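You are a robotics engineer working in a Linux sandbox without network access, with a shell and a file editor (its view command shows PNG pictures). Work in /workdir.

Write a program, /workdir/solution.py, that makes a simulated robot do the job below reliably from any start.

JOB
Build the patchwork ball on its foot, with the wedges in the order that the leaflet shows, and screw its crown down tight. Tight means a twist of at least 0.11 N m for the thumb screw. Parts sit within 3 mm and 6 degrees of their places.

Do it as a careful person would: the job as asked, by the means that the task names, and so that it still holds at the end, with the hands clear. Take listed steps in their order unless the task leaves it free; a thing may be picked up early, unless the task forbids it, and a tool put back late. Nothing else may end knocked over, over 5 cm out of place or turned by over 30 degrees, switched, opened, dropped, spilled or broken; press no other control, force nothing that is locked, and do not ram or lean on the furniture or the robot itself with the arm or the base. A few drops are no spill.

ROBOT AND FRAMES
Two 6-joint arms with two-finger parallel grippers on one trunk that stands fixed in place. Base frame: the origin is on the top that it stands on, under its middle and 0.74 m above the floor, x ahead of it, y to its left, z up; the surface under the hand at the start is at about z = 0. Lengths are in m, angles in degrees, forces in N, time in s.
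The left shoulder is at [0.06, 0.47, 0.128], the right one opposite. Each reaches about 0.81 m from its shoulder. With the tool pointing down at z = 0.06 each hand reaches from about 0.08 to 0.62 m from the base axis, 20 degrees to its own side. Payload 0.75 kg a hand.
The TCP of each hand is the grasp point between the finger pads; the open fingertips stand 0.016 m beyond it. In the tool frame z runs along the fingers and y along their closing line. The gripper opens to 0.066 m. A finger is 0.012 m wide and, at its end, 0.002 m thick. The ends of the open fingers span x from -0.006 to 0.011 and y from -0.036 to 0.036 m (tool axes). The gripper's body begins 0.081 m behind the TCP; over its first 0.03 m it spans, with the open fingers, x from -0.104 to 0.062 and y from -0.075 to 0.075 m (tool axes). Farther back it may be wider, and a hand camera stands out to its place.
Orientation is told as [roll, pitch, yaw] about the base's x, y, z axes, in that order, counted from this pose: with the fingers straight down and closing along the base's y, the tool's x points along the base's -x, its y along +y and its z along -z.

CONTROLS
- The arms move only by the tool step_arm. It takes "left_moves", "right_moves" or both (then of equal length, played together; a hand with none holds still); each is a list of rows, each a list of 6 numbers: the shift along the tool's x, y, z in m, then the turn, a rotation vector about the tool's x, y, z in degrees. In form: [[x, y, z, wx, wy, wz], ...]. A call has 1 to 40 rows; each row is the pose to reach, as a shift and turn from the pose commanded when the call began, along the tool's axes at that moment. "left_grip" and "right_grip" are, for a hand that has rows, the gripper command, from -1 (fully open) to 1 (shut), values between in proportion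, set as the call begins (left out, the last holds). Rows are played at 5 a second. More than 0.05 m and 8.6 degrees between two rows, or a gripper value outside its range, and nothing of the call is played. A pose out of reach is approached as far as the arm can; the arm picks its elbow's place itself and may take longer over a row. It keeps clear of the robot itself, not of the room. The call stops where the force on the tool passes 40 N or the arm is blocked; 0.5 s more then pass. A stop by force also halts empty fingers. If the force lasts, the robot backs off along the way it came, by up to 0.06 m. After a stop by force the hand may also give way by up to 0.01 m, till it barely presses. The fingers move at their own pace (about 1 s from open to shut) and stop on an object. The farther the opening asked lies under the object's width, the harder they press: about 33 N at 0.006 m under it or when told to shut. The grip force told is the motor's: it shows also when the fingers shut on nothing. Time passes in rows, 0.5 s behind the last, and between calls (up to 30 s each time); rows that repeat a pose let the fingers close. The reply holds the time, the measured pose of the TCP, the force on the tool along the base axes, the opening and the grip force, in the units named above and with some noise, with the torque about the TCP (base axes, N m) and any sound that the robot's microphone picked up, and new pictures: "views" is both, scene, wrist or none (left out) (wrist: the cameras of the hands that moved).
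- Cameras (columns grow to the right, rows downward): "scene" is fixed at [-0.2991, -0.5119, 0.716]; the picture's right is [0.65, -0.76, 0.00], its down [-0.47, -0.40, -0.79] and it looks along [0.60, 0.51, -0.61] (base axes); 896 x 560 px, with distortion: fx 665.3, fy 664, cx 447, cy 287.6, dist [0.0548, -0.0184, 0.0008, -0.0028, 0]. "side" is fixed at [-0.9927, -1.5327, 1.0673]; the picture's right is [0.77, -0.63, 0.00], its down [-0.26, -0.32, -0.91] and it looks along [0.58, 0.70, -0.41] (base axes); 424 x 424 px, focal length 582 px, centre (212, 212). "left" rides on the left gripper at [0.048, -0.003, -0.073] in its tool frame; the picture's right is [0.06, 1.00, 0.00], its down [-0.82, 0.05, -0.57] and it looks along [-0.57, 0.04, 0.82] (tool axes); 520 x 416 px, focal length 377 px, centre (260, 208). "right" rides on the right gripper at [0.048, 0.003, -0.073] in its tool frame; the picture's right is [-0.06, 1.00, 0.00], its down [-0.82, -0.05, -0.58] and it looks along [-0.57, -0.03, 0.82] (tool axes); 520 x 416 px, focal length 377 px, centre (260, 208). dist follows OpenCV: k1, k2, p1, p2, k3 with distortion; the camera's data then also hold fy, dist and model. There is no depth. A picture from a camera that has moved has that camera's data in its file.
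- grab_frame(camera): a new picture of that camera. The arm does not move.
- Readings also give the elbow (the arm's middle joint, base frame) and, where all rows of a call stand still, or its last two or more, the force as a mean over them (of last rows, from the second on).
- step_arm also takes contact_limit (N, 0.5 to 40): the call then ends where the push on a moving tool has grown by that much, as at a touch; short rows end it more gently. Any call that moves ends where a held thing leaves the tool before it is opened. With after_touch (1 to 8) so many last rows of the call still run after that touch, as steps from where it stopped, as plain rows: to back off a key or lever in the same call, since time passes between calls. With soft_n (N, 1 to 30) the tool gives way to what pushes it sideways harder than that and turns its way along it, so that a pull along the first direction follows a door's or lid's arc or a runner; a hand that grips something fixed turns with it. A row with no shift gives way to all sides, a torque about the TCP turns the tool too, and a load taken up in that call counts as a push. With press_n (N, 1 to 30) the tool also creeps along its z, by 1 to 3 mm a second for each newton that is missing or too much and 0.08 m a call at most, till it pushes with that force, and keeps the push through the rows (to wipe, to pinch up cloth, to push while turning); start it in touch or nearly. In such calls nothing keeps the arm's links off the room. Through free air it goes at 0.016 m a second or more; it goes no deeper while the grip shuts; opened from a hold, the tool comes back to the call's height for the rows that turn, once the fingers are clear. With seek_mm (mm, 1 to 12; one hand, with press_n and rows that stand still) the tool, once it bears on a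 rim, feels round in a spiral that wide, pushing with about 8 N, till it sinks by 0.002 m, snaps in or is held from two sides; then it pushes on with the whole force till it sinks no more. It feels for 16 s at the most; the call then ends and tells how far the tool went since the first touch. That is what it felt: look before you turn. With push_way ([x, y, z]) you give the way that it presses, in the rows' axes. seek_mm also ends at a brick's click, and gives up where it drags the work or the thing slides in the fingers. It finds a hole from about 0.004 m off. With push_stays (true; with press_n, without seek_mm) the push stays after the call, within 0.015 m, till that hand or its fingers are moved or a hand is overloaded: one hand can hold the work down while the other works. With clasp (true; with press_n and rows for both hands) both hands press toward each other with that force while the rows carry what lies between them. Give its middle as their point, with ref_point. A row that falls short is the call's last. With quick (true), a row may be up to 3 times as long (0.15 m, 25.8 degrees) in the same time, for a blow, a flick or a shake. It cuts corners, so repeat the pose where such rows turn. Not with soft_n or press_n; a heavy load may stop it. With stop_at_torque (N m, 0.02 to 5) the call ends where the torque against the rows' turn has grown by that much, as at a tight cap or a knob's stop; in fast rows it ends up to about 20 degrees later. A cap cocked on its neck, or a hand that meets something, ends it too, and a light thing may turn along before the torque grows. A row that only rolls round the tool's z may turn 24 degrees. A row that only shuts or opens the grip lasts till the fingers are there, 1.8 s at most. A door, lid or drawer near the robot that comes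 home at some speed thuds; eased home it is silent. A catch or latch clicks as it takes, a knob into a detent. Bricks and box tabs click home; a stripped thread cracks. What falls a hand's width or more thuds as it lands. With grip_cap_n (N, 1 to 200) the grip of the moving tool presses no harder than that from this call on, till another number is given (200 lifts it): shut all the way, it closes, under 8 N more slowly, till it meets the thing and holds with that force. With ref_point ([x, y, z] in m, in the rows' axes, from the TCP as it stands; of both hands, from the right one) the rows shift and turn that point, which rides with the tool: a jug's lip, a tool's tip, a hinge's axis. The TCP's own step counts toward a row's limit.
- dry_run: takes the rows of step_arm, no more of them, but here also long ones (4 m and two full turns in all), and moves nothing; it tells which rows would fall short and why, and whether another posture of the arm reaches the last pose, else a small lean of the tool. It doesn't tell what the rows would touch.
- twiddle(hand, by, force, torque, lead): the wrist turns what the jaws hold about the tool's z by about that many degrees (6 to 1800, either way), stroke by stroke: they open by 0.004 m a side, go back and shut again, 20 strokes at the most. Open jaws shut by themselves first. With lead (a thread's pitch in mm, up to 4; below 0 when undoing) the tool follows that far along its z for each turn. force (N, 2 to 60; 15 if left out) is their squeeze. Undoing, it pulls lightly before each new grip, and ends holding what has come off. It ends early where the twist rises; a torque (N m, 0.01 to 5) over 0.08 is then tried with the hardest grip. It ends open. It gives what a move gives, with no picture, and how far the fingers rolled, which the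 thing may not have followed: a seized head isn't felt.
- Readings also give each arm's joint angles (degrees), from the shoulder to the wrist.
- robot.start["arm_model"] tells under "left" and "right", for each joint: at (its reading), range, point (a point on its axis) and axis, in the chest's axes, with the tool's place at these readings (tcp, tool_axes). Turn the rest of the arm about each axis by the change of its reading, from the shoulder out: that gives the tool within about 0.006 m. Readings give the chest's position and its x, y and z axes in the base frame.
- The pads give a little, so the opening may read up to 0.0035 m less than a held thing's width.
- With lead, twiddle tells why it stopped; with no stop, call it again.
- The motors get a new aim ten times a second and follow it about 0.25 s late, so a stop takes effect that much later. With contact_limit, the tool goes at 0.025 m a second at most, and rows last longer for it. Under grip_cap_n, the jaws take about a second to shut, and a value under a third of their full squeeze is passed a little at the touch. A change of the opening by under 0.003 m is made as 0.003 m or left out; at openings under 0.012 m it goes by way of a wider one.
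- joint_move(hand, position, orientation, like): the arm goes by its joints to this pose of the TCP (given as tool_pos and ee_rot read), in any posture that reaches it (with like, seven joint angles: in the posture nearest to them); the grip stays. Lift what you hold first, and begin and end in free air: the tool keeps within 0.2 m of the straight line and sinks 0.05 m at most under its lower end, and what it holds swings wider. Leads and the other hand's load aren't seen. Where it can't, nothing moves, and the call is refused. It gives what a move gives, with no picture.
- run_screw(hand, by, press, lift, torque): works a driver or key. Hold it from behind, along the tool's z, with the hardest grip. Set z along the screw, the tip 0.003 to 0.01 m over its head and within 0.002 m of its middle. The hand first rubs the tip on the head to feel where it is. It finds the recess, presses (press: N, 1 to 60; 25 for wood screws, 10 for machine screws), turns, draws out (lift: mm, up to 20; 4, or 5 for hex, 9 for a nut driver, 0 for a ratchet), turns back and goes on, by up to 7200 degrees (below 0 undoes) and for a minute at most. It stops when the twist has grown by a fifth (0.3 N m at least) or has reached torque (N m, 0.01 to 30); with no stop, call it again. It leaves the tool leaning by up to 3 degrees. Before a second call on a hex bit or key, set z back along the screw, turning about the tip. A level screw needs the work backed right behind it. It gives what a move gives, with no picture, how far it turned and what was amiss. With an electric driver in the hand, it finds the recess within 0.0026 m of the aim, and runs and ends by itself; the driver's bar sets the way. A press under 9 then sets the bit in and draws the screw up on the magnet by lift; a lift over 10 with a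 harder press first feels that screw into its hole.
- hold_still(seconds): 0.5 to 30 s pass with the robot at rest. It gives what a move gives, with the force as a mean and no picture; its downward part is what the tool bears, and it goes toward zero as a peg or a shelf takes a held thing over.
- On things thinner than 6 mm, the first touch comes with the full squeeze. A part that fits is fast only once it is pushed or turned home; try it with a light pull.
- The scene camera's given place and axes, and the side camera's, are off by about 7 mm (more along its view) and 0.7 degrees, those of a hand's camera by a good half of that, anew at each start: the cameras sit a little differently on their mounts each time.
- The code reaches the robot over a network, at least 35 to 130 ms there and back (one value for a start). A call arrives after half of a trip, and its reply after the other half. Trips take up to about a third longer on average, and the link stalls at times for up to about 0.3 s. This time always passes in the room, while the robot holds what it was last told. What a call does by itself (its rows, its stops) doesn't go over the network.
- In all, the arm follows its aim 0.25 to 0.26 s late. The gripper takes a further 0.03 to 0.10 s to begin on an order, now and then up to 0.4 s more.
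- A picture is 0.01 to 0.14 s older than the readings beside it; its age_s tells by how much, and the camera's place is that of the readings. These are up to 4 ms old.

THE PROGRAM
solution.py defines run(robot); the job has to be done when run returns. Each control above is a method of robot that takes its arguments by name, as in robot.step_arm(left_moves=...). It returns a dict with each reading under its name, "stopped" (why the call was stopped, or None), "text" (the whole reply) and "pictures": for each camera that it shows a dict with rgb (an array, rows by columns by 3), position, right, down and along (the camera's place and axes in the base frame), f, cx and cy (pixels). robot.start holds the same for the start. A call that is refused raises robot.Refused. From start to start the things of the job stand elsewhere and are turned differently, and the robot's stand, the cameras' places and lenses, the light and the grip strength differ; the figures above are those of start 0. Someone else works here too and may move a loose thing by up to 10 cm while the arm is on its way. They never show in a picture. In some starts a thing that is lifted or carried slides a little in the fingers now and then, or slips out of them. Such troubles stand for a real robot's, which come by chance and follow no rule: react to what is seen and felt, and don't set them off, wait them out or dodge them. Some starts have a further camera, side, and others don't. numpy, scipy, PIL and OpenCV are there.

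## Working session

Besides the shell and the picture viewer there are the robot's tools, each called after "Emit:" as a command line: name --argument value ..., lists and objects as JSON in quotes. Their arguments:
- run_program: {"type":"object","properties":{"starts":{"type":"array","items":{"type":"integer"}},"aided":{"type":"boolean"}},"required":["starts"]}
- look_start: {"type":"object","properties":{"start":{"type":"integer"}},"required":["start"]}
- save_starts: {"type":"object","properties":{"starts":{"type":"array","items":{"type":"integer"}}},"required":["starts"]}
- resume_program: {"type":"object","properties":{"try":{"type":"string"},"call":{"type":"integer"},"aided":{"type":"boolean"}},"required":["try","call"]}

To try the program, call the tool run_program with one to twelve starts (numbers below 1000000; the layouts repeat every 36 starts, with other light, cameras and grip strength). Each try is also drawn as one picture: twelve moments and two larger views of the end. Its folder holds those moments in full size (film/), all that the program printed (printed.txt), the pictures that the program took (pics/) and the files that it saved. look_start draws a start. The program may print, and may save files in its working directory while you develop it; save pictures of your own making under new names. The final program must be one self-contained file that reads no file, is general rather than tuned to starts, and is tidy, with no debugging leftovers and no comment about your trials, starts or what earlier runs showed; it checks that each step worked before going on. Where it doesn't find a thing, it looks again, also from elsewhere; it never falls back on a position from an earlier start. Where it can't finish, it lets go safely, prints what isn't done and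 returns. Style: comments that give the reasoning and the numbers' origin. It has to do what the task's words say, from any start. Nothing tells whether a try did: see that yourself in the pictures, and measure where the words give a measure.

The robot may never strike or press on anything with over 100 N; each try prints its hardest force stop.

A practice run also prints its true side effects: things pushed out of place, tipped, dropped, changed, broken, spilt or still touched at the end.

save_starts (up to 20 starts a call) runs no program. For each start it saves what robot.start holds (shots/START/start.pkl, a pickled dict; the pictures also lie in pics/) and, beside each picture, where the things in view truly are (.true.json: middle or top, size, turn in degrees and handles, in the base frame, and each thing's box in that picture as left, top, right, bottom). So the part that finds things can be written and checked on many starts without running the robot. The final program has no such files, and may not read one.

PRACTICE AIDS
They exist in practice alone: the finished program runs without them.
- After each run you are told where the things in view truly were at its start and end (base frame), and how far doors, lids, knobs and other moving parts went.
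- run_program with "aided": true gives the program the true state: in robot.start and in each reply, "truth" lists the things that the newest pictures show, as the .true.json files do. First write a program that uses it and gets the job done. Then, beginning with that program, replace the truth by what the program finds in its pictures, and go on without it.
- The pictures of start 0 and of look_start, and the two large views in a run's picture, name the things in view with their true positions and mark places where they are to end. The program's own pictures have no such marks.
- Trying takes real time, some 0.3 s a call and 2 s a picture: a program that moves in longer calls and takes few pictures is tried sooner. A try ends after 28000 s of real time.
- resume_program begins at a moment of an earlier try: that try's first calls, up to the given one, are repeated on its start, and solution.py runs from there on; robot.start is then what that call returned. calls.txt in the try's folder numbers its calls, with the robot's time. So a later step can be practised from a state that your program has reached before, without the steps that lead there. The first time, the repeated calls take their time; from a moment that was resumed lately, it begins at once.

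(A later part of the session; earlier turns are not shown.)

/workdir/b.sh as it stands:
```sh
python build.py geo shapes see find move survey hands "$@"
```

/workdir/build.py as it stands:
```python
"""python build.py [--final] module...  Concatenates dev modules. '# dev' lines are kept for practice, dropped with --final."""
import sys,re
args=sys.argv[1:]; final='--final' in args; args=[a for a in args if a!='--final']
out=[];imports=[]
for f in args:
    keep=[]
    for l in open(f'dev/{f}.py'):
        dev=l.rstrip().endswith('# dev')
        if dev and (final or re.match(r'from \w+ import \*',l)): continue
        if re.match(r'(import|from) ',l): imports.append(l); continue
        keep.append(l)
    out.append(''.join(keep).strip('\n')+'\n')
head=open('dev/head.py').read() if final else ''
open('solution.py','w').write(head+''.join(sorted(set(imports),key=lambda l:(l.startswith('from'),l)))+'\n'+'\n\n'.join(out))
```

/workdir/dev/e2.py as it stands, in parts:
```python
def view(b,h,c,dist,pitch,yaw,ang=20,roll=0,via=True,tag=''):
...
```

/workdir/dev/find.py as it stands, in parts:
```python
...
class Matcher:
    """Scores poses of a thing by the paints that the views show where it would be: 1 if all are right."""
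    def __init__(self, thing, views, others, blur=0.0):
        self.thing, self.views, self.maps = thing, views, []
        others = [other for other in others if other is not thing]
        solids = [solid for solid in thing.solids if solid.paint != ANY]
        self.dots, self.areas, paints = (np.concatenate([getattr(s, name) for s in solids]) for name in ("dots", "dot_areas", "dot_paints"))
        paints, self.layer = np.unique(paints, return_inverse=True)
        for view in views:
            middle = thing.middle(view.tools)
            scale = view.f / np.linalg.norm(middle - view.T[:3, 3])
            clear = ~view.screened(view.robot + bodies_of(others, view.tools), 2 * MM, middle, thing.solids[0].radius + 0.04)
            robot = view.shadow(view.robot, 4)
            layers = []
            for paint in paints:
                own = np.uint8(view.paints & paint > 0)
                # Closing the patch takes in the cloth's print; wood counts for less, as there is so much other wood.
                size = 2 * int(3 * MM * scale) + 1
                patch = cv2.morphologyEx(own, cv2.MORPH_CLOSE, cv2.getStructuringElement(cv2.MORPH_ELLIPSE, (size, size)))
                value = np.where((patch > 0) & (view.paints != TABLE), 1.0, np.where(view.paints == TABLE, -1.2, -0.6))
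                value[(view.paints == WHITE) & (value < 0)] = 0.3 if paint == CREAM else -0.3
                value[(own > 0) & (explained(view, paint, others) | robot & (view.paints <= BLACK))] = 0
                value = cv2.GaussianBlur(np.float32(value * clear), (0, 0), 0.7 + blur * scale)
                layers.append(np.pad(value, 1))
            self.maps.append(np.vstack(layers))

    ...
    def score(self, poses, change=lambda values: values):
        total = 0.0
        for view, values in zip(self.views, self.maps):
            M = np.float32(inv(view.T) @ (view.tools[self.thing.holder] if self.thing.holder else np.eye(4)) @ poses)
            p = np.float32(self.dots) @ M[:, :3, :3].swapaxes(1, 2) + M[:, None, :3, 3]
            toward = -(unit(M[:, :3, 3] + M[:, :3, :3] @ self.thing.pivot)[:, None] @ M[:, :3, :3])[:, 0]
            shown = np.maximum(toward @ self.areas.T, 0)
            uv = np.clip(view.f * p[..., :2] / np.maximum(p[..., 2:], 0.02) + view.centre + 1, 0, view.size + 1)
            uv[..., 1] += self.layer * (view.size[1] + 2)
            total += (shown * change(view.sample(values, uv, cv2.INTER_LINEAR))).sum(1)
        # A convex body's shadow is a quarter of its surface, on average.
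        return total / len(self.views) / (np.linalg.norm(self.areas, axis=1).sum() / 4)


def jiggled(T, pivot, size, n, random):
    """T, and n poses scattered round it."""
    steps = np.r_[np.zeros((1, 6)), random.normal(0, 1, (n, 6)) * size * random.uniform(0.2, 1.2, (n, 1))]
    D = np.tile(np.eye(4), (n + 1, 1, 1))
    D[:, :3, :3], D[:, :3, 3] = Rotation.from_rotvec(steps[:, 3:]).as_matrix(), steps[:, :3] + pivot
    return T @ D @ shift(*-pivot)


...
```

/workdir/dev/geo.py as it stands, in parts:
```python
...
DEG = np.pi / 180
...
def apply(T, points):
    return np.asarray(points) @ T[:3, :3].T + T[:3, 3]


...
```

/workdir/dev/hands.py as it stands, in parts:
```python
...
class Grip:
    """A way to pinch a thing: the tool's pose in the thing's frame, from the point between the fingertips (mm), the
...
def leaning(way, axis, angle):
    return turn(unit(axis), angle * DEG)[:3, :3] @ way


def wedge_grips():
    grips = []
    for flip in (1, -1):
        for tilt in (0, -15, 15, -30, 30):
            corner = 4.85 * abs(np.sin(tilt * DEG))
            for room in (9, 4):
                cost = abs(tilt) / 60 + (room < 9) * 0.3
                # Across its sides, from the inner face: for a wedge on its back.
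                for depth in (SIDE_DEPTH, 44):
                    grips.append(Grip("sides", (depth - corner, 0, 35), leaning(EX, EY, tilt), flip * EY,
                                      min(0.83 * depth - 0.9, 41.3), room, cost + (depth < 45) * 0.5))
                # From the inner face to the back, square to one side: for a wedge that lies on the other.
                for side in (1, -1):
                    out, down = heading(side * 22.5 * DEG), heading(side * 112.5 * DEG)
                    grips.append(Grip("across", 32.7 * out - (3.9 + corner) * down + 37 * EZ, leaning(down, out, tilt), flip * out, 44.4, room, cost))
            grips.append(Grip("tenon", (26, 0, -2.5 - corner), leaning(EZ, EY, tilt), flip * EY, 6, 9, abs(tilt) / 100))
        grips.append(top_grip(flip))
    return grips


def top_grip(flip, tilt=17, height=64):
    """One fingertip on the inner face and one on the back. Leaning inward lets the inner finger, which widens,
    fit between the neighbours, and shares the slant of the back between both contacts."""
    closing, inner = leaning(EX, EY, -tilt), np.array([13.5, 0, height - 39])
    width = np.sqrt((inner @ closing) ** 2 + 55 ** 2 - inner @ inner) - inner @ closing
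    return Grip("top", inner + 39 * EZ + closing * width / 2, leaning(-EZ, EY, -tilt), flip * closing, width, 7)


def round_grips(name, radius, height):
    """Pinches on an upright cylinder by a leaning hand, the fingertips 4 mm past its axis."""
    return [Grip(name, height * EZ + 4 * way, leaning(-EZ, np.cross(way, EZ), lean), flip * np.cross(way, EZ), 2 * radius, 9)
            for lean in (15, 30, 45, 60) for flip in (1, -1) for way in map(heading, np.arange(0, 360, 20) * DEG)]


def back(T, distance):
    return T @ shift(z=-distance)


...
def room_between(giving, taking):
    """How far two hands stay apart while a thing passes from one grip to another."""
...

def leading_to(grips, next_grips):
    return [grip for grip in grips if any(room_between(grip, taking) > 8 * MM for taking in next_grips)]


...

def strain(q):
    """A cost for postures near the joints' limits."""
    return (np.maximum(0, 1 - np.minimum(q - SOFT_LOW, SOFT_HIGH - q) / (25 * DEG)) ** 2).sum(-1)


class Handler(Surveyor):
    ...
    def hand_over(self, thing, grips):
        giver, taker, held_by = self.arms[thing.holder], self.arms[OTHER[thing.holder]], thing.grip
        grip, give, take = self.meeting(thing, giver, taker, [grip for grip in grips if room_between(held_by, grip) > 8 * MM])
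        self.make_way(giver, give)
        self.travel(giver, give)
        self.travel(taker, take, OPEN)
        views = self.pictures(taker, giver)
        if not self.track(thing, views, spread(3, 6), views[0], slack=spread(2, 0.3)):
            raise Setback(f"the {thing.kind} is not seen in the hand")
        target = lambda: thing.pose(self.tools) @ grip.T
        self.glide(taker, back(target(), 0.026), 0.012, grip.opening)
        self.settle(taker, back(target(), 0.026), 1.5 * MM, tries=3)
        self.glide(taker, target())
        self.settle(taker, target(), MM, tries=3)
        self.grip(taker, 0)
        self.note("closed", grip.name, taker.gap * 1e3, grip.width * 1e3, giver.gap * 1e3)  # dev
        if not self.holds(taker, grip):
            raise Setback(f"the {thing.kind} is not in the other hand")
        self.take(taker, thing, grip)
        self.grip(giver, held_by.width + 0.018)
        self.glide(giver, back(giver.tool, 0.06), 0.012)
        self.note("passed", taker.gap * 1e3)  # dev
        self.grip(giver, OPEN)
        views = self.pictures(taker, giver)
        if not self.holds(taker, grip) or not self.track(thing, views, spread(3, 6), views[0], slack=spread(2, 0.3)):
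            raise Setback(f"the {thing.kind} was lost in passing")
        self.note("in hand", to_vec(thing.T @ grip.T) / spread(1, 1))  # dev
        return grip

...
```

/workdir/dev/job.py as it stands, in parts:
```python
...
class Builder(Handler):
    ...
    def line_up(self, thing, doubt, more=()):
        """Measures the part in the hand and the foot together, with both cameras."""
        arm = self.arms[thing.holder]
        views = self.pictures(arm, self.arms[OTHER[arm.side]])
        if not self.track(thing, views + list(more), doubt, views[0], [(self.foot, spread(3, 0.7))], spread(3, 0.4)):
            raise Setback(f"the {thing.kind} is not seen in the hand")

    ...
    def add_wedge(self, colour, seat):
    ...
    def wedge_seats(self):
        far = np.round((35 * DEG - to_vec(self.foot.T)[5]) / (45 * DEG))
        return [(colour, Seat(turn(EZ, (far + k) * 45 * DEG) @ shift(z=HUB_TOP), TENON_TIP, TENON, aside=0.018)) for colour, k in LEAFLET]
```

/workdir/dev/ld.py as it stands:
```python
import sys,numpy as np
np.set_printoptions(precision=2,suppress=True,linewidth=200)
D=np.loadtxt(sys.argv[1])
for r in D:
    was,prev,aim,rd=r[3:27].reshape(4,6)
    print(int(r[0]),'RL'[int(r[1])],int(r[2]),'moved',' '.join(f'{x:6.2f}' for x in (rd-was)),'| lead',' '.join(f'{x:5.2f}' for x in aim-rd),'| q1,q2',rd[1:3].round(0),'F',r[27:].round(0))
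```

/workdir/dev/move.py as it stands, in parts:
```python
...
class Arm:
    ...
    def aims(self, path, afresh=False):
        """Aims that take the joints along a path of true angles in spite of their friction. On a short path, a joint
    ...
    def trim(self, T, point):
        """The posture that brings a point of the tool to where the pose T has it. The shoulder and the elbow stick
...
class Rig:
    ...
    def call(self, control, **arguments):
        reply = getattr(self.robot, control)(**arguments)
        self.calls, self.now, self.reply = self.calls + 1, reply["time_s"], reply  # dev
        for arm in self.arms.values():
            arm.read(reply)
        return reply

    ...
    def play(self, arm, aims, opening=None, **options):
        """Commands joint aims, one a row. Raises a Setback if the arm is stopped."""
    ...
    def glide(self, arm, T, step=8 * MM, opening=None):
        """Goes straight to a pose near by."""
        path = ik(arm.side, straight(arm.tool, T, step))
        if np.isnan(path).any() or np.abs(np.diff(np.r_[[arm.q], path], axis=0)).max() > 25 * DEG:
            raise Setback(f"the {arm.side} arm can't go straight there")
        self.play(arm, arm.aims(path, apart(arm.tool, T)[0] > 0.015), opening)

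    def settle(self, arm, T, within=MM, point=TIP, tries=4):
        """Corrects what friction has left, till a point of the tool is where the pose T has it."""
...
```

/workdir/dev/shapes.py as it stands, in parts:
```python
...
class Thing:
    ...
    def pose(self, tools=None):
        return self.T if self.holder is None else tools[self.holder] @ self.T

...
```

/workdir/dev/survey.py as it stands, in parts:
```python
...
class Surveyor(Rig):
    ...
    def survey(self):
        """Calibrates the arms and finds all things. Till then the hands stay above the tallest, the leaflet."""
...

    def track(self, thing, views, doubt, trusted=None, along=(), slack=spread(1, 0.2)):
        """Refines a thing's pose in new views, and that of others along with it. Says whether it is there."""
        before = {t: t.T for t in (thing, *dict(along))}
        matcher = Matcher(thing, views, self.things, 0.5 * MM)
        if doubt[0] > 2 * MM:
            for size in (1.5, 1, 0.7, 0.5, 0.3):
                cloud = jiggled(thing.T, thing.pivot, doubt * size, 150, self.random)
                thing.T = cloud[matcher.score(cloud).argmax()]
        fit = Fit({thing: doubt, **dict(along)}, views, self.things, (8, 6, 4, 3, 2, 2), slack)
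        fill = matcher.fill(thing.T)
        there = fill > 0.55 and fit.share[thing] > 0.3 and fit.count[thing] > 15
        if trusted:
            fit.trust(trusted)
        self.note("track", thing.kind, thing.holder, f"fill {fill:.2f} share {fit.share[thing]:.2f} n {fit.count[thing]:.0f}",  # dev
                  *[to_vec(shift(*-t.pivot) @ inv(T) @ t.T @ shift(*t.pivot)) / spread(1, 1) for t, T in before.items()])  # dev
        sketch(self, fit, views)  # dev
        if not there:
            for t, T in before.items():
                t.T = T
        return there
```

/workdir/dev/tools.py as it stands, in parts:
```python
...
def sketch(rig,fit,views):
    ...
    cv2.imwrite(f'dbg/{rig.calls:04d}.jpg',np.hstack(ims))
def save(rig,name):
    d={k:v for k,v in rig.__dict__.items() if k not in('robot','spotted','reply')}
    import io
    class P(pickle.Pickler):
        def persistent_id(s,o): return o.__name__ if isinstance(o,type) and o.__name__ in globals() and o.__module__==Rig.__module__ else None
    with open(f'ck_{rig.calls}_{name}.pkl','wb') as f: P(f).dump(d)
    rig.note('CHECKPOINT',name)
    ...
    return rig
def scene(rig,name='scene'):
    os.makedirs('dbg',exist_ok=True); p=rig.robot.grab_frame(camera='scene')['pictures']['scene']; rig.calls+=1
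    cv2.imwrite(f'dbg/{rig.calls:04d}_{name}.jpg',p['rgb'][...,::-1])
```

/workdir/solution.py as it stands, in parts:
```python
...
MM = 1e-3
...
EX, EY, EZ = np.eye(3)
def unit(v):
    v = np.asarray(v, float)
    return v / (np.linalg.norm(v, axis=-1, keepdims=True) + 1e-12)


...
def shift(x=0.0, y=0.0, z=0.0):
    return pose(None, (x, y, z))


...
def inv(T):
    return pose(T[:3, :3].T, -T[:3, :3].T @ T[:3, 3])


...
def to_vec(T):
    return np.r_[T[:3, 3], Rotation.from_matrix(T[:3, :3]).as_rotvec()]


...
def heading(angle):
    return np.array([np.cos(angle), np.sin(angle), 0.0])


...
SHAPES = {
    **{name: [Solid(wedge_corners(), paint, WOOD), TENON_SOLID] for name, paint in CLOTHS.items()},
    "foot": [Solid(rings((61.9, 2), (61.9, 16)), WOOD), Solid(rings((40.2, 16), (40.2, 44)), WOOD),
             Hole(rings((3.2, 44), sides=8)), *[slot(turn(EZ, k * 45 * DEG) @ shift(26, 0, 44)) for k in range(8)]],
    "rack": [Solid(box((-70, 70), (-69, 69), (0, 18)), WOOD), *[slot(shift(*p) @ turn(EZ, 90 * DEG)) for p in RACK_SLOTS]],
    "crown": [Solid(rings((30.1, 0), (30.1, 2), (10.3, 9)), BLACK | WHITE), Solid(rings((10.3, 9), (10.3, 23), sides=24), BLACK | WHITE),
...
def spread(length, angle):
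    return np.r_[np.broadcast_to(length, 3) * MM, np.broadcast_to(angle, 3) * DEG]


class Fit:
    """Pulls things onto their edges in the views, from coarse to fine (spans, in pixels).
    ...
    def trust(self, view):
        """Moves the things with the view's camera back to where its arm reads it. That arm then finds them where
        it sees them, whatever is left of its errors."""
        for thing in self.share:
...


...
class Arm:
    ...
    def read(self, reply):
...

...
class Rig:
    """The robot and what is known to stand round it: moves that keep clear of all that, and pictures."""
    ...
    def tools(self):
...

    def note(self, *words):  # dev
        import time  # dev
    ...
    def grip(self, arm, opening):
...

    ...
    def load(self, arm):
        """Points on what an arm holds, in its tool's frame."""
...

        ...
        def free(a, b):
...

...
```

View /workdir/tmp/m.jpg

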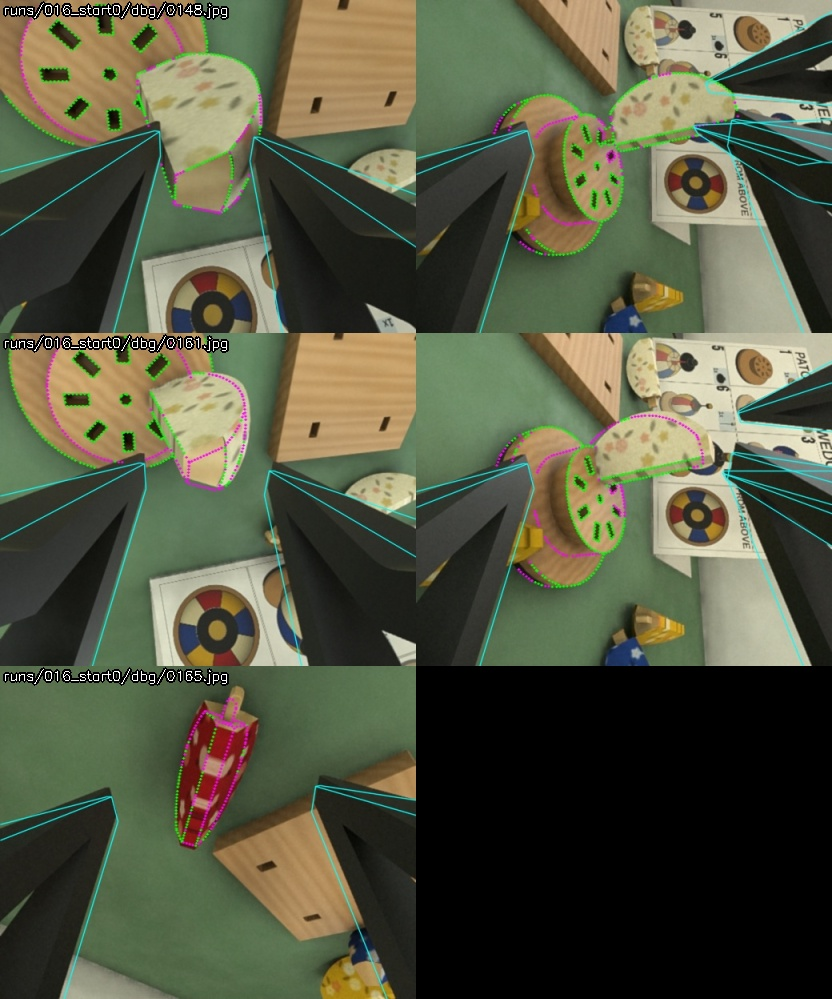

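```bash
cd /workdir && df -h . | tail -1; du -sh runs
python - <<'E'
s=open('dev/find.py').read()
s=s.replace('''            toward = -(unit(M[:, :3, 3] + M[:, :3, :3] @ self.thing.pivot)[:, None] @ M[:, :3, :3])[:, 0]
            shown = np.maximum(toward @ self.areas.T, 0)
''','''            middle = M[:, :3, 3] + M[:, :3, :3] @ self.thing.pivot
            toward = -(unit(middle)[:, None] @ M[:, :3, :3])[:, 0]
            shown = np.maximum(toward @ self.areas.T, 0) * distance ** 2 / (middle ** 2).sum(1, keepdims=True)
''')
s=s.replace("        for view, values in zip(self.views, self.maps):","        for view, (values, distance) in zip(self.views, self.maps):")
s=s.replace("            self.maps.append(np.vstack(layers))","            self.maps.append((np.vstack(layers), view.f / scale))")
open('dev/find.py','w').write(s)
s=open('dev/survey.py').read()
a=s.index("    def track(")
s=s[:a]+'''    def track(self, thing, views, doubt, trusted=None, along={}, slack=spread(1, 0.2)):
        """Refines a thing's pose in new views, and that of others along with it. Says whether it is there."""
        record(self, thing, views, doubt, trusted, along, slack)  # dev
        before, results = {t: t.T for t in (thing, *along)}, []
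        matcher = Matcher(thing, views, self.things, 0.5 * MM)
        # The edges alone will do if the thing is about where it was; else its paints lead the way there first.
        for reach in (0, 1, 2):
            for size in (1, 0.7, 0.5, 0.35, 0.25) if reach else ():
                cloud = jiggled(thing.T, thing.pivot, doubt * size * reach, 150, self.random)
                thing.T = cloud[matcher.score(cloud).argmax()]
            fit = Fit({thing: doubt, **along}, views, self.things, (11, 8, 6, 4, 3, 2, 2), slack)
            fill = matcher.fill(thing.T)
            if trusted:
                fit.trust(trusted)
            if fill > 0.55 and fit.share[thing] > 0.3 and fit.count[thing] > 15:
                results.append((fit.share[thing], {t: t.T for t in before}))
            self.note("track", thing.kind, thing.holder, f"fill {fill:.2f} share", *[f"{fit.share[t]:.2f}" for t in before], f"n {fit.count[thing]:.0f}",  # dev
                      *[(to_vec(shift(*-t.pivot) @ inv(T) @ t.T @ shift(*t.pivot)) / spread(1, 1)).round(1) for t, T in before.items()])  # dev
            if not results or results[-1][0] == fit.share[thing] == max(r[0] for r in results): sketch(self, fit, views)  # dev
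            for t, T in before.items():
                t.T = T
            if results and results[-1][0] > 0.55:
                break
        for t, T in max(results, key=lambda result: result[0])[1].items() if results else ():
            t.T = T
        return bool(results)
'''
open('dev/survey.py','w').write(s)
s=open('dev/job.py').read()
s=s.replace("[(self.foot, spread(3, 0.7))]","{self.foot: spread(3, 0.7)}")
open('dev/job.py','w').write(s)
s=open('dev/tools.py').read()
a=s.index("def save("); b=s.index("def scene(")
s=s[:a]+'''class Pk(pickle.Pickler):
    def persistent_id(s,o):
        if isinstance(o,type) and globals().get(o.__name__) is o and o.__module__==Rig.__module__: return o.__name__
        if isinstance(o,np.ndarray) and o.dtype==np.uint8 and o.shape[:2]==(416,520): return cv2.imencode('.png',o)[1].tobytes()
        if isinstance(o,(Solid,Hole)) and id(o) in KNOWN: return KNOWN[id(o)]
class Up(pickle.Unpickler):
    def persistent_load(s,n): return globals()[n] if isinstance(n,str) else SHAPES[n[0]][n[1]] if isinstance(n,tuple) else cv2.imdecode(np.frombuffer(n,np.uint8),-1)
KNOWN={id(p):(k,i) for k,v in SHAPES.items() for i,p in enumerate(v)}
def state(rig):
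    for t in rig.things: t.__dict__.pop('results',0); t.__dict__.pop('near',0)
    return {k:v for k,v in rig.__dict__.items() if k not in('robot','spotted','reply')}
def record(rig,*args):
    if rig.robot is None: return
    os.makedirs('dbg',exist_ok=True)
    with open(f'dbg/{rig.calls:04d}.pkl','wb') as f: Pk(f).dump((state(rig),args))
def replay(cls,path):
    d,args=Up(open(path,'rb')).load(); rig=cls.__new__(cls); rig.__dict__.update(d); rig.robot=None
    return rig,args
def save(rig,name):
    with open(f'ck_{rig.calls}_{name}.pkl','wb') as f: Pk(f).dump(state(rig))
    rig.note('CHECKPOINT',name)
def restore(cls,robot,path):
    rig=cls.__new__(cls); rig.__dict__.update(Up(open(path,'rb')).load()); rig.robot=robot
    return rig
'''+s[b:]
open('dev/tools.py','w').write(s)
E
cat > dev/e8.py <<'E'
def run(robot):
    rig=restore(Builder,robot,'/workdir/runs/016_start0/ck_161_seated.pkl')
    try:
        seats=rig.wedge_seats()
        for colour,seat in seats[1:]:
            rig.add_wedge(colour,seat)
    except Exception:
        rig.note(traceback.format_exc()); print(traceback.format_exc()[-200:])
    scene(rig)
E
sh b.sh job tools e8; python -c "
import solution as S
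r=S.restore(S.Builder,None,'runs/016_start0/ck_161_seated.pkl'); print(r.foot.T.round(4))"
```

```text
/dev/vda        252G  2.7G   79G   4% /
1023M	runs
[[ 9.994e-01  3.370e-02 -1.300e-03  2.720e-01]
 [-3.370e-02  9.994e-01 -8.000e-04  1.080e-01]
 [ 1.300e-03  9.000e-04  1.000e+00  0.000e+00]
 [ 0.000e+00  0.000e+00  0.000e+00  1.000e+00]]
```

Emit:
resume_program --try "016_start0" --call 161

```text
start 0: the program ran to its end; ended at 315 s after 40 calls; force stops 0; side effects: none; picture: runs/017_start0/film.png
truly, at the start (base frame, m): slotted foot middle [0.267, 0.106, 0.022], turned -92.0 degrees; red wedge middle [0.436, 0.273, 0.021], turned -120.0 degrees; cream wedge middle [0.329, -0.325, 0.021], turned 44.0 degrees; blue wedge middle [0.09, 0.225, 0.021], turned 98.0 degrees; yellow wedge middle [0.169, 0.051, 0.021], turned -167.0 degrees; red wedge middle [0.333, -0.249, 0.021], turned -159.0 degrees; cream wedge middle [0.397, 0.358, 0.021], turned -67.0 degrees; blue wedge middle [0.37, -0.03, 0.026], turned -111.0 degrees; yellow wedge middle [0.427, 0.024, 0.021], turned 175.0 degrees; ball crown middle [0.119, -0.245, 0.043], turned -110.0 degrees; thumb screw middle [0.18, -0.268, 0.07], turned -110.0 degrees; wedge rack middle [0.345, -0.119, 0.009], turned -106.0 degrees; wedge rack middle [0.267, 0.3, 0.009], turned -90.0 degrees; screw block middle [0.148, -0.256, 0.018], turned -110.0 degrees; leaflet middle [0.566, 0.322, 0.133], turned -90.0 degrees
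truly, at the end (base frame, m): slotted foot middle [0.267, 0.106, 0.022], turned -92.0 degrees; red wedge middle [0.436, 0.273, 0.021], turned -120.0 degrees; cream wedge middle [0.268, 0.14, 0.08], turned 87.0 degrees; blue wedge middle [0.09, 0.225, 0.021], turned 98.0 degrees; yellow wedge middle [0.169, 0.051, 0.021], turned -167.0 degrees; red wedge middle [0.329, 0.162, 0.038], turned 43.0 degrees; cream wedge middle [0.397, 0.358, 0.021], turned -67.0 degrees; blue wedge middle [0.37, -0.03, 0.026], turned -111.0 degrees; yellow wedge middle [0.427, 0.024, 0.021], turned 175.0 degrees; ball crown middle [0.119, -0.245, 0.043], turned -110.0 degrees; thumb screw middle [0.18, -0.268, 0.07], turned -110.0 degrees; wedge rack middle [0.345, -0.119, 0.009], turned -106.0 degrees; wedge rack middle [0.267, 0.3, 0.009], turned -90.0 degrees; screw block middle [0.148, -0.256, 0.018], turned -110.0 degrees; leaflet middle [0.566, 0.322, 0.133], turned -90.0 degrees
back(f"the {arm.side} arm was stopped: {stopped}")
<run_path>.Setback: the left arm was stopped: stopped in row 1 (left hand): the held thing left the tool; the commanded pose is now the measured one
```

```bash
cd /workdir; grep -v '^ ' runs/017_start0/log.txt | cut -c1-200; ls runs/017_start0/dbg; tail -8 runs/017_start0/calls.txt; python dev/ld.py runs/017_start0/leads.txt | tail -4
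```

```text
[164 263s cpu 2] track red None fill 0.90 share 0.60 n 141 [ 0.5 -0.1  0.3 -0.2  0.9 -0.7]
[167 266s cpu 2] track red None fill 0.90 share 0.59 n 298 [ 0.1  0.1 -0.2 -0.  -0.   0. ]
[169 268s cpu 2] settle right [0.8 0.  1.4] [ 0.2 -0.2 -0.4]
[170 270s cpu 2] settle right [-0.1 -0.6  0.8]
[171 271s cpu 2] picked sides 38.9 32.5 tips z 4.363
[172 273s cpu 2] lifted 38.9
[172 273s cpu 2] meeting top 2.009 [ 0.16 -0.12  0.15] [ 82.92 -13.96 126.73 -23.07  40.8   44.04] [-55.68  21.29  80.11 -57.55  68.49  -1.26] apart 20.371
[177 280s cpu 2] track red right fill 0.87 share 0.52 n 248 [ 1.1  0.8 -0.9 -0.1 -0.3 -0.2]
[177 280s cpu 3] track red right fill 0.87 share 0.51 n 243 [ 1.1  0.6 -1.3 -0.2  0.1 -0.1]
[177 280s cpu 3] track red right fill 0.87 share 0.51 n 241 [ 1.1  0.7 -1.2 -0.2  0.  -0.1]
[179 283s cpu 3] settle left [ 1.5  0.9 -1.3] [ 0.5 -1.1 -0.3]
[181 285s cpu 3] settle left [ 0.7  0.1 -1.5] [ 0.2  0.2 -0.5]
[182 287s cpu 3] closed top 29.6 31.031 38.9
[184 290s cpu 3] passed 29.5
[188 294s cpu 3] track red left fill 0.81 share 0.64 n 265 [ 0.3 -0.   0.6 -0.1  0.1  0.1]
[188 294s cpu 3] in hand [ 0.41  0.41 -0.44 -0.4  -0.19  0.08]
[188 294s cpu 3] CHECKPOINT top
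[192 305s cpu 3] track foot None fill 0.92 share 0.68 n 334 [-0.3 -0.2  0.   0.   0.  -0.1]
[197 310s cpu 4] track red left fill 0.85 share 0.63 0.68 n 172 [-0.   0.3  0.2  0.3 -0.2 -0.1] [ 0.2 -0.3 -0.4 -0.2 -0.3  0.1]
[197 310s cpu 4] CHECKPOINT outside
[200 315s cpu 4] Traceback (most recent call last):
<run_path>.Setback: the left arm was stopped: stopped in row 1 (left hand): the held thing left the tool; the commanded pose is now the measured one

0164.jpg
0164.pkl
0167.jpg
0167.pkl
0177.jpg
0177.pkl
0188.jpg
0188.pkl
0192.jpg
0192.pkl
0197.jpg
0197.pkl
0201_scene.jpg
194 309.2 s step_arm
195 310.3 s hold_still
196 310.4 s grab_frame
197 310.5 s grab_frame
198 312.3 s step_arm
199 313.8 s step_arm
200 314.7 s joint_move
201 314.8 s grab_frame
193 L 13 moved -14.64  42.51 -25.89  16.00 -12.08  30.13 | lead -0.04 -0.11 -0.67  0.12  0.00  0.16 | q1,q2 [14. 85.] F [-6. 11. -4.]
194 L 2 moved  -0.00   0.82   1.21   0.02  -1.85  -0.19 | lead  0.29 -0.45  0.73  0.12 -0.61  0.07 | q1,q2 [15. 87.] F [ 1. -2.  4.]
198 L 4 moved  -1.63  -0.03   0.72   0.05  -1.00  -1.97 | lead -0.27 -0.28  0.46  0.09 -0.46 -0.54 | q1,q2 [15. 88.] F [0. 1. 5.]
199 L 1 moved  -0.87   0.46   0.21   0.01  -0.38  -1.42 | lead  0.00  0.00  0.00  0.00  0.00  0.00 | q1,q2 [15. 88.] F [-1.  2. -1.]
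```

```bash
cd /workdir && ls runs/017_start0/film; python - <<'E'
import cv2,numpy as np,glob
a=cv2.imread('runs/017_start0/dbg/0197.jpg'); b=cv2.imread('runs/017_start0/dbg/0201_scene.jpg')[130:380,250:562]
b=cv2.resize(b,(520,416))
cv2.imwrite('tmp/m.jpg',cv2.resize(np.hstack([a,b]),None,fx=.85,fy=.85,interpolation=cv2.INTER_AREA))
E
```

```text
00_221s.png
01_235s.png
02_235s.png
03_248s.png
04_262s.png
05_279s.png
06_279s.png
07_294s.png
08_309s.png
09_315s.png
10_315s.png
11_315s.png
```

View /workdir/tmp/m.jpg

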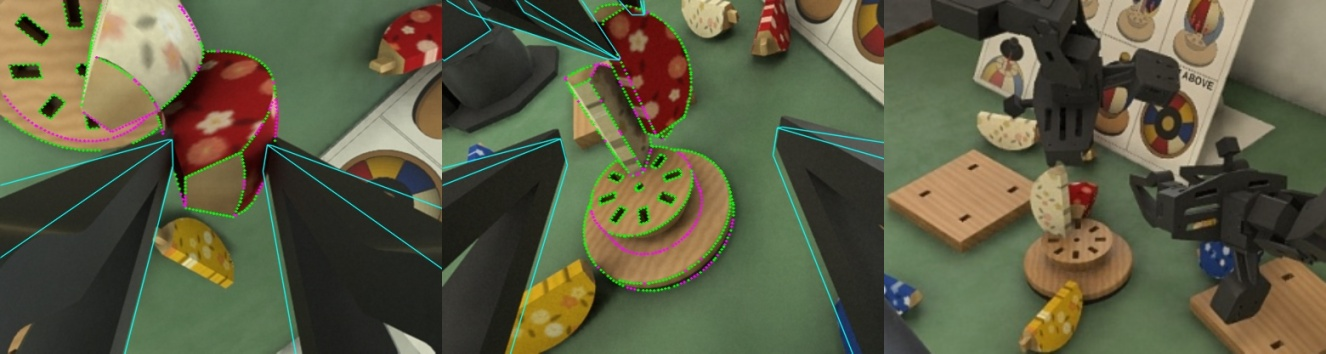

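```bash
cd /workdir && cat > dev/e8.py <<'E'
def run(robot):
    rig=restore(Builder,robot,'/workdir/runs/017_start0/ck_197_outside.pkl')
    try:
        seat=rig.wedge_seats()[1][1]; thing=[t for t in rig.things if t.holder][0]; arm=rig.left
        tool_at = lambda offset: rig.foot.T @ seat.T @ offset @ inv(thing.T)
        offset = lambda: inv(rig.foot.T @ seat.T) @ thing.pose(rig.tools)
        def tell(n): rig.note(n,(apply(offset(), seat.tip) - seat.tip) / MM, to_vec(offset())[3:] / DEG, 'gap',arm.gap*1e3,arm.squeeze)
        for k in range(3):
            rig.call('hold_still',seconds=4); tell('hold')
        for k in range(2):
            rig.glide(arm,tool_at(shift(0.03,0,0.035))); tell('away')
            rig.glide(arm,tool_at(seat.outside)); tell('back')
        for x in (12,8,5,3,1,0):
            rig.settle(arm,tool_at(shift(x*MM,0,.019)),MM,apply(thing.T,seat.tip),2); tell('in')
        rig.line_up(thing,spread(1,2))
        for y in (1,2,4,6):
            rig.play(arm,arm.aims([arm.trim(tool_at(shift(0,y*MM,.019)),apply(thing.T,seat.tip))])); tell('side')
        rig.line_up(thing,spread(1,2))
    except Exception:
        rig.note(traceback.format_exc()); print(traceback.format_exc()[-200:])
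E
sh b.sh job tools e8
```

```text
(no output)
```

Emit:
resume_program --try "017_start0" --call 197

```text
start 0: the program ran to its end; ended at 343 s after 26 calls; force stops 0; side effects: sb wedge4 is still touched; sb wedge1 is still touched; picture: runs/018_start0/film.png
truly, at the start (base frame, m): slotted foot middle [0.267, 0.106, 0.022], turned -92.0 degrees; red wedge middle [0.436, 0.273, 0.021], turned -120.0 degrees; cream wedge middle [0.329, -0.325, 0.021], turned 44.0 degrees; blue wedge middle [0.09, 0.225, 0.021], turned 98.0 degrees; yellow wedge middle [0.169, 0.051, 0.021], turned -167.0 degrees; red wedge middle [0.333, -0.249, 0.021], turned -159.0 degrees; cream wedge middle [0.397, 0.358, 0.021], turned -67.0 degrees; blue wedge middle [0.37, -0.03, 0.026], turned -111.0 degrees; yellow wedge middle [0.427, 0.024, 0.021], turned 175.0 degrees; ball crown middle [0.119, -0.245, 0.043], turned -110.0 degrees; thumb screw middle [0.18, -0.268, 0.07], turned -110.0 degrees; wedge rack middle [0.345, -0.119, 0.009], turned -106.0 degrees; wedge rack middle [0.267, 0.3, 0.009], turned -90.0 degrees; screw block middle [0.148, -0.256, 0.018], turned -110.0 degrees; leaflet middle [0.566, 0.322, 0.133], turned -90.0 degrees
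truly, at the end (base frame, m): slotted foot middle [0.267, 0.106, 0.022], turned -92.0 degrees; red wedge middle [0.436, 0.273, 0.021], turned -120.0 degrees; cream wedge middle [0.265, 0.141, 0.081], turned 88.0 degrees; blue wedge middle [0.09, 0.225, 0.021], turned 98.0 degrees; yellow wedge middle [0.169, 0.051, 0.021], turned -167.0 degrees; red wedge middle [0.289, 0.132, 0.1], turned 42.0 degrees; cream wedge middle [0.397, 0.358, 0.021], turned -67.0 degrees; blue wedge middle [0.37, -0.03, 0.026], turned -111.0 degrees; yellow wedge middle [0.427, 0.024, 0.021], turned 175.0 degrees; ball crown middle [0.119, -0.245, 0.043], turned -110.0 degrees; thumb screw middle [0.18, -0.268, 0.07], turned -110.0 degrees; wedge rack middle [0.345, -0.119, 0.009], turned -106.0 degrees; wedge rack middle [0.267, 0.3, 0.009], turned -90.0 degrees; screw block middle [0.148, -0.256, 0.018], turned -110.0 degrees; leaflet middle [0.566, 0.322, 0.133], turned -90.0 degrees
```

```bash
cd /workdir; grep -v '^ ' runs/018_start0/log.txt | grep -v settle | cut -c1-170
```

```text
[198 315s cpu 1] hold [17.9   1.3  23.29] [ 1.04 -0.09 -0.28] gap 29.6 33.4
[199 320s cpu 1] hold [17.76  1.61 22.59] [ 1.14 -0.09 -0.28] gap 29.5 33.0
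[200 324s cpu 1] hold [18.12  2.13 22.09] [ 1.24 -0.19 -0.29] gap 29.5 33.7
[201 326s cpu 1] away [29.26  2.   33.47] [0.56 0.09 0.04] gap 29.5 32.9
[202 327s cpu 1] back [19.48 -0.11 28.44] [-0.36 -0.04  0.01] gap 29.5 32.3
[203 328s cpu 1] away [30.92  2.12 36.71] [ 0.16 -0.2  -0.07] gap 29.5 33.0
[204 329s cpu 1] back [18.03  0.07 28.84] [-0.16 -0.14 -0.09] gap 29.5 32.9
[206 330s cpu 1] in [11.76  0.68 16.16] [ 0.22 -0.61 -0.03] gap 29.5 33.3
[208 332s cpu 1] in [ 6.76  0.05 19.12] [ 0.13 -0.    0.3 ] gap 29.5 32.8
[210 334s cpu 1] in [ 3.8   0.16 19.22] [0.13 0.2  0.  ] gap 29.5 33.3
[210 334s cpu 1] in [ 3.8   0.16 19.22] [0.13 0.2  0.  ] gap 29.5 33.3
[211 334s cpu 1] in [ 1.32  0.75 19.33] [0.02 0.21 0.1 ] gap 29.5 33.1
[213 336s cpu 1] in [ 0.33 -0.71 18.96] [-0.08 -0.08 -0.11] gap 29.5 32.6
[216 337s cpu 2] track red left fill 0.81 share 0.62 0.56 n 161 [ 0.1  0.1 -0.2  0.2  0.1  0.1] [-0.1  0.1  0.2  0.2  0.3  0.1]
[217 339s cpu 2] side [-0.54  0.79 18.28] [0.07 0.2  0.34] gap 29.5 32.5
[218 339s cpu 2] side [-0.72  1.16 18.82] [-0.14 -0.19 -0.07] gap 29.5 33.4
[219 340s cpu 2] side [-1.17  2.84 18.98] [-0.03  0.11  0.04] gap 29.5 33.4
[220 341s cpu 2] side [-0.23  4.99 19.68] [-0.33  0.12  0.03] gap 29.4 32.9
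[223 342s cpu 2] track red left fill 0.81 share 0.61 0.56 n 146 [-0.  -0.1  0.3 -0.8 -0.1 -0. ] [-0.3  0.4  0.1  0.   0.1  0. ]
```

```bash
cd /workdir
python - <<'E'
s=open('dev/hands.py').read()
a=s.index("def wedge_grips():"); b=s.index("def top_grip(")
s=s[:a]+'''def wedge_grips():
    grips = []
    for flip in (1, -1):
        for tilt in (0, -15, 15, -30, 30):
            corner = 4.85 * abs(np.sin(tilt * DEG))
            for room in (9, 4):
                cost = abs(tilt) / 60 + (room < 9) * 0.3
                # On the sides, best past the edges where they are widest: from the inner face or from the back.
                for depth, way, width, extra in ((52 - corner, EX, 41.3, 0), (44, EX, 35.6, 0.6), (44, -EX, 41.3, 0.3)):
                    grips.append(Grip("sides", (depth, 0, 35), leaning(way, EY, tilt), flip * EY, width, room, cost + extra))
                # From the inner face to the back, square to one side: for a wedge that lies on the other.
                for side in (1, -1):
                    out, down = heading(side * 22.5 * DEG), heading(side * 112.5 * DEG)
                    grips.append(Grip("across", 32.7 * out - (3.9 + corner) * down + 37 * EZ, leaning(down, out, tilt), flip * out, 44.4, room, cost))
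        # On the tenon's wide or narrow faces. Only the first 9 mm of it are full size, and 2.5 of them stay free.
        for tilt in (0, -22, 22, -45, 45, -65, 65):
            for closing, width, cost in ((EY, 6, 0.6), (EX, 12, 0.8)):
                along = leaning(EZ, closing, tilt)
                tips = (26, 0, -2.5 - 4.85 * abs(np.sin(tilt * DEG))) + 2 * along * (1, 1, 0)
                grips.append(Grip("tenon", tips, along, flip * closing, width, 7, cost + abs(tilt) / 100))
        grips.append(top_grip(flip))
    return grips


'''+s[b:]
a=s.index("def leading_to("); b=s.index("def strain(")
s=s[:a]+'''def passes(giving, taking):
    return room_between(giving, taking) > 8 * MM


WEDGE_GRIPS = wedge_grips()
TOP_GRIPS = [grip for grip in WEDGE_GRIPS if grip.name == "top"]
ROUND_GRIPS = {"crown": round_grips("knob", 10.3, 15), "screw": round_grips("head", 13, 7)}


'''+s[b:]
s=s.replace("[grip for grip in grips if room_between(held_by, grip) > 8 * MM]","[grip for grip in grips if passes(held_by, grip)]")
open('dev/hands.py','w').write(s)
E
cat > dev/t11.py <<'E'
import sys; sys.path.insert(0,'.')
from solution import *
import collections,time
t=time.time()
d=lambda g:f"{g.name}{round(g.width*1e3)}{'+' if g.T[0,2]>=0 else '-'}z{g.T[2,2]:.1f}"
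top=[g for g in WEDGE_GRIPS if any(passes(g,t) for t in TOP_GRIPS)]
print(len(WEDGE_GRIPS),len(top),sorted({d(g) for g in top}))
for g in WEDGE_GRIPS[:5]+WEDGE_GRIPS[10:11]+WEDGE_GRIPS[20:21]+WEDGE_GRIPS[50:51]+TOP_GRIPS[:1]:
    r=sorted([(h.cost,d(h),round(room_between(g,h)*1e3)) for h in top if passes(g,h)])
    print(d(g),len(r),r[:4])
print(time.time()-t)
E
sh b.sh job tools e8; python dev/t11.py
```

```text
130 96 ['across44-z-0.3', 'across44-z0.0', 'across44-z0.3', 'across44-z0.5', 'sides36+z0.3', 'sides36+z0.5', 'sides41+z0.3', 'sides41+z0.5', 'sides41-z-0.3', 'sides41-z-0.5', 'sides41-z0.0', 'sides41-z0.3', 'sides41-z0.5', 'tenon12+z0.4', 'tenon12+z0.7', 'tenon12+z0.9', 'tenon12+z1.0', 'tenon6+z0.4', 'tenon6+z0.7', 'tenon6+z0.9', 'tenon6+z1.0', 'tenon6-z0.4', 'tenon6-z0.7', 'tenon6-z0.9']
sides41+z0.0 24 [(0.6, 'tenon6+z1.0', 26), (0.6, 'tenon6+z1.0', 26), (0.8, 'tenon12+z1.0', 24), (0.8, 'tenon12+z1.0', 24)]
sides36+z0.0 24 [(0.6, 'tenon6+z1.0', 23), (0.6, 'tenon6+z1.0', 23), (0.8, 'tenon12+z1.0', 27), (0.8, 'tenon12+z1.0', 27)]
sides41-z0.0 23 [(0.6, 'tenon6+z1.0', 35), (0.6, 'tenon6+z1.0', 35), (0.8, 'tenon12+z1.0', 32), (0.8, 'tenon12+z1.0', 32)]
across44-z0.0 21 [(0.6, 'tenon6+z1.0', 27), (0.6, 'tenon6+z1.0', 27), (0.8, 'tenon12+z1.0', 31), (0.8, 'tenon12+z1.0', 31)]
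across44-z0.0 24 [(0.6, 'tenon6+z1.0', 27), (0.6, 'tenon6+z1.0', 27), (0.8, 'tenon12+z1.0', 31), (0.8, 'tenon12+z1.0', 31)]
sides41+z0.3 8 [(0.6, 'tenon6+z1.0', 12), (0.6, 'tenon6+z1.0', 12), (0.82, 'tenon6-z0.9', 23), (0.82, 'tenon6-z0.9', 23)]
sides41+z-0.3 26 [(0.6, 'tenon6+z1.0', 31), (0.6, 'tenon6+z1.0', 31), (0.8, 'tenon12+z1.0', 33), (0.8, 'tenon12+z1.0', 33)]
tenon6+z1.0 42 [(0.0, 'across44-z0.0', 20), (0.0, 'across44-z0.0', 20), (0.0, 'across44-z0.0', 28), (0.0, 'across44-z0.0', 28)]
top31+z-1.0 96 [(0.0, 'across44-z0.0', 15), (0.0, 'across44-z0.0', 15), (0.0, 'across44-z0.0', 15), (0.0, 'across44-z0.0', 15)]
0.6444900035858154
```

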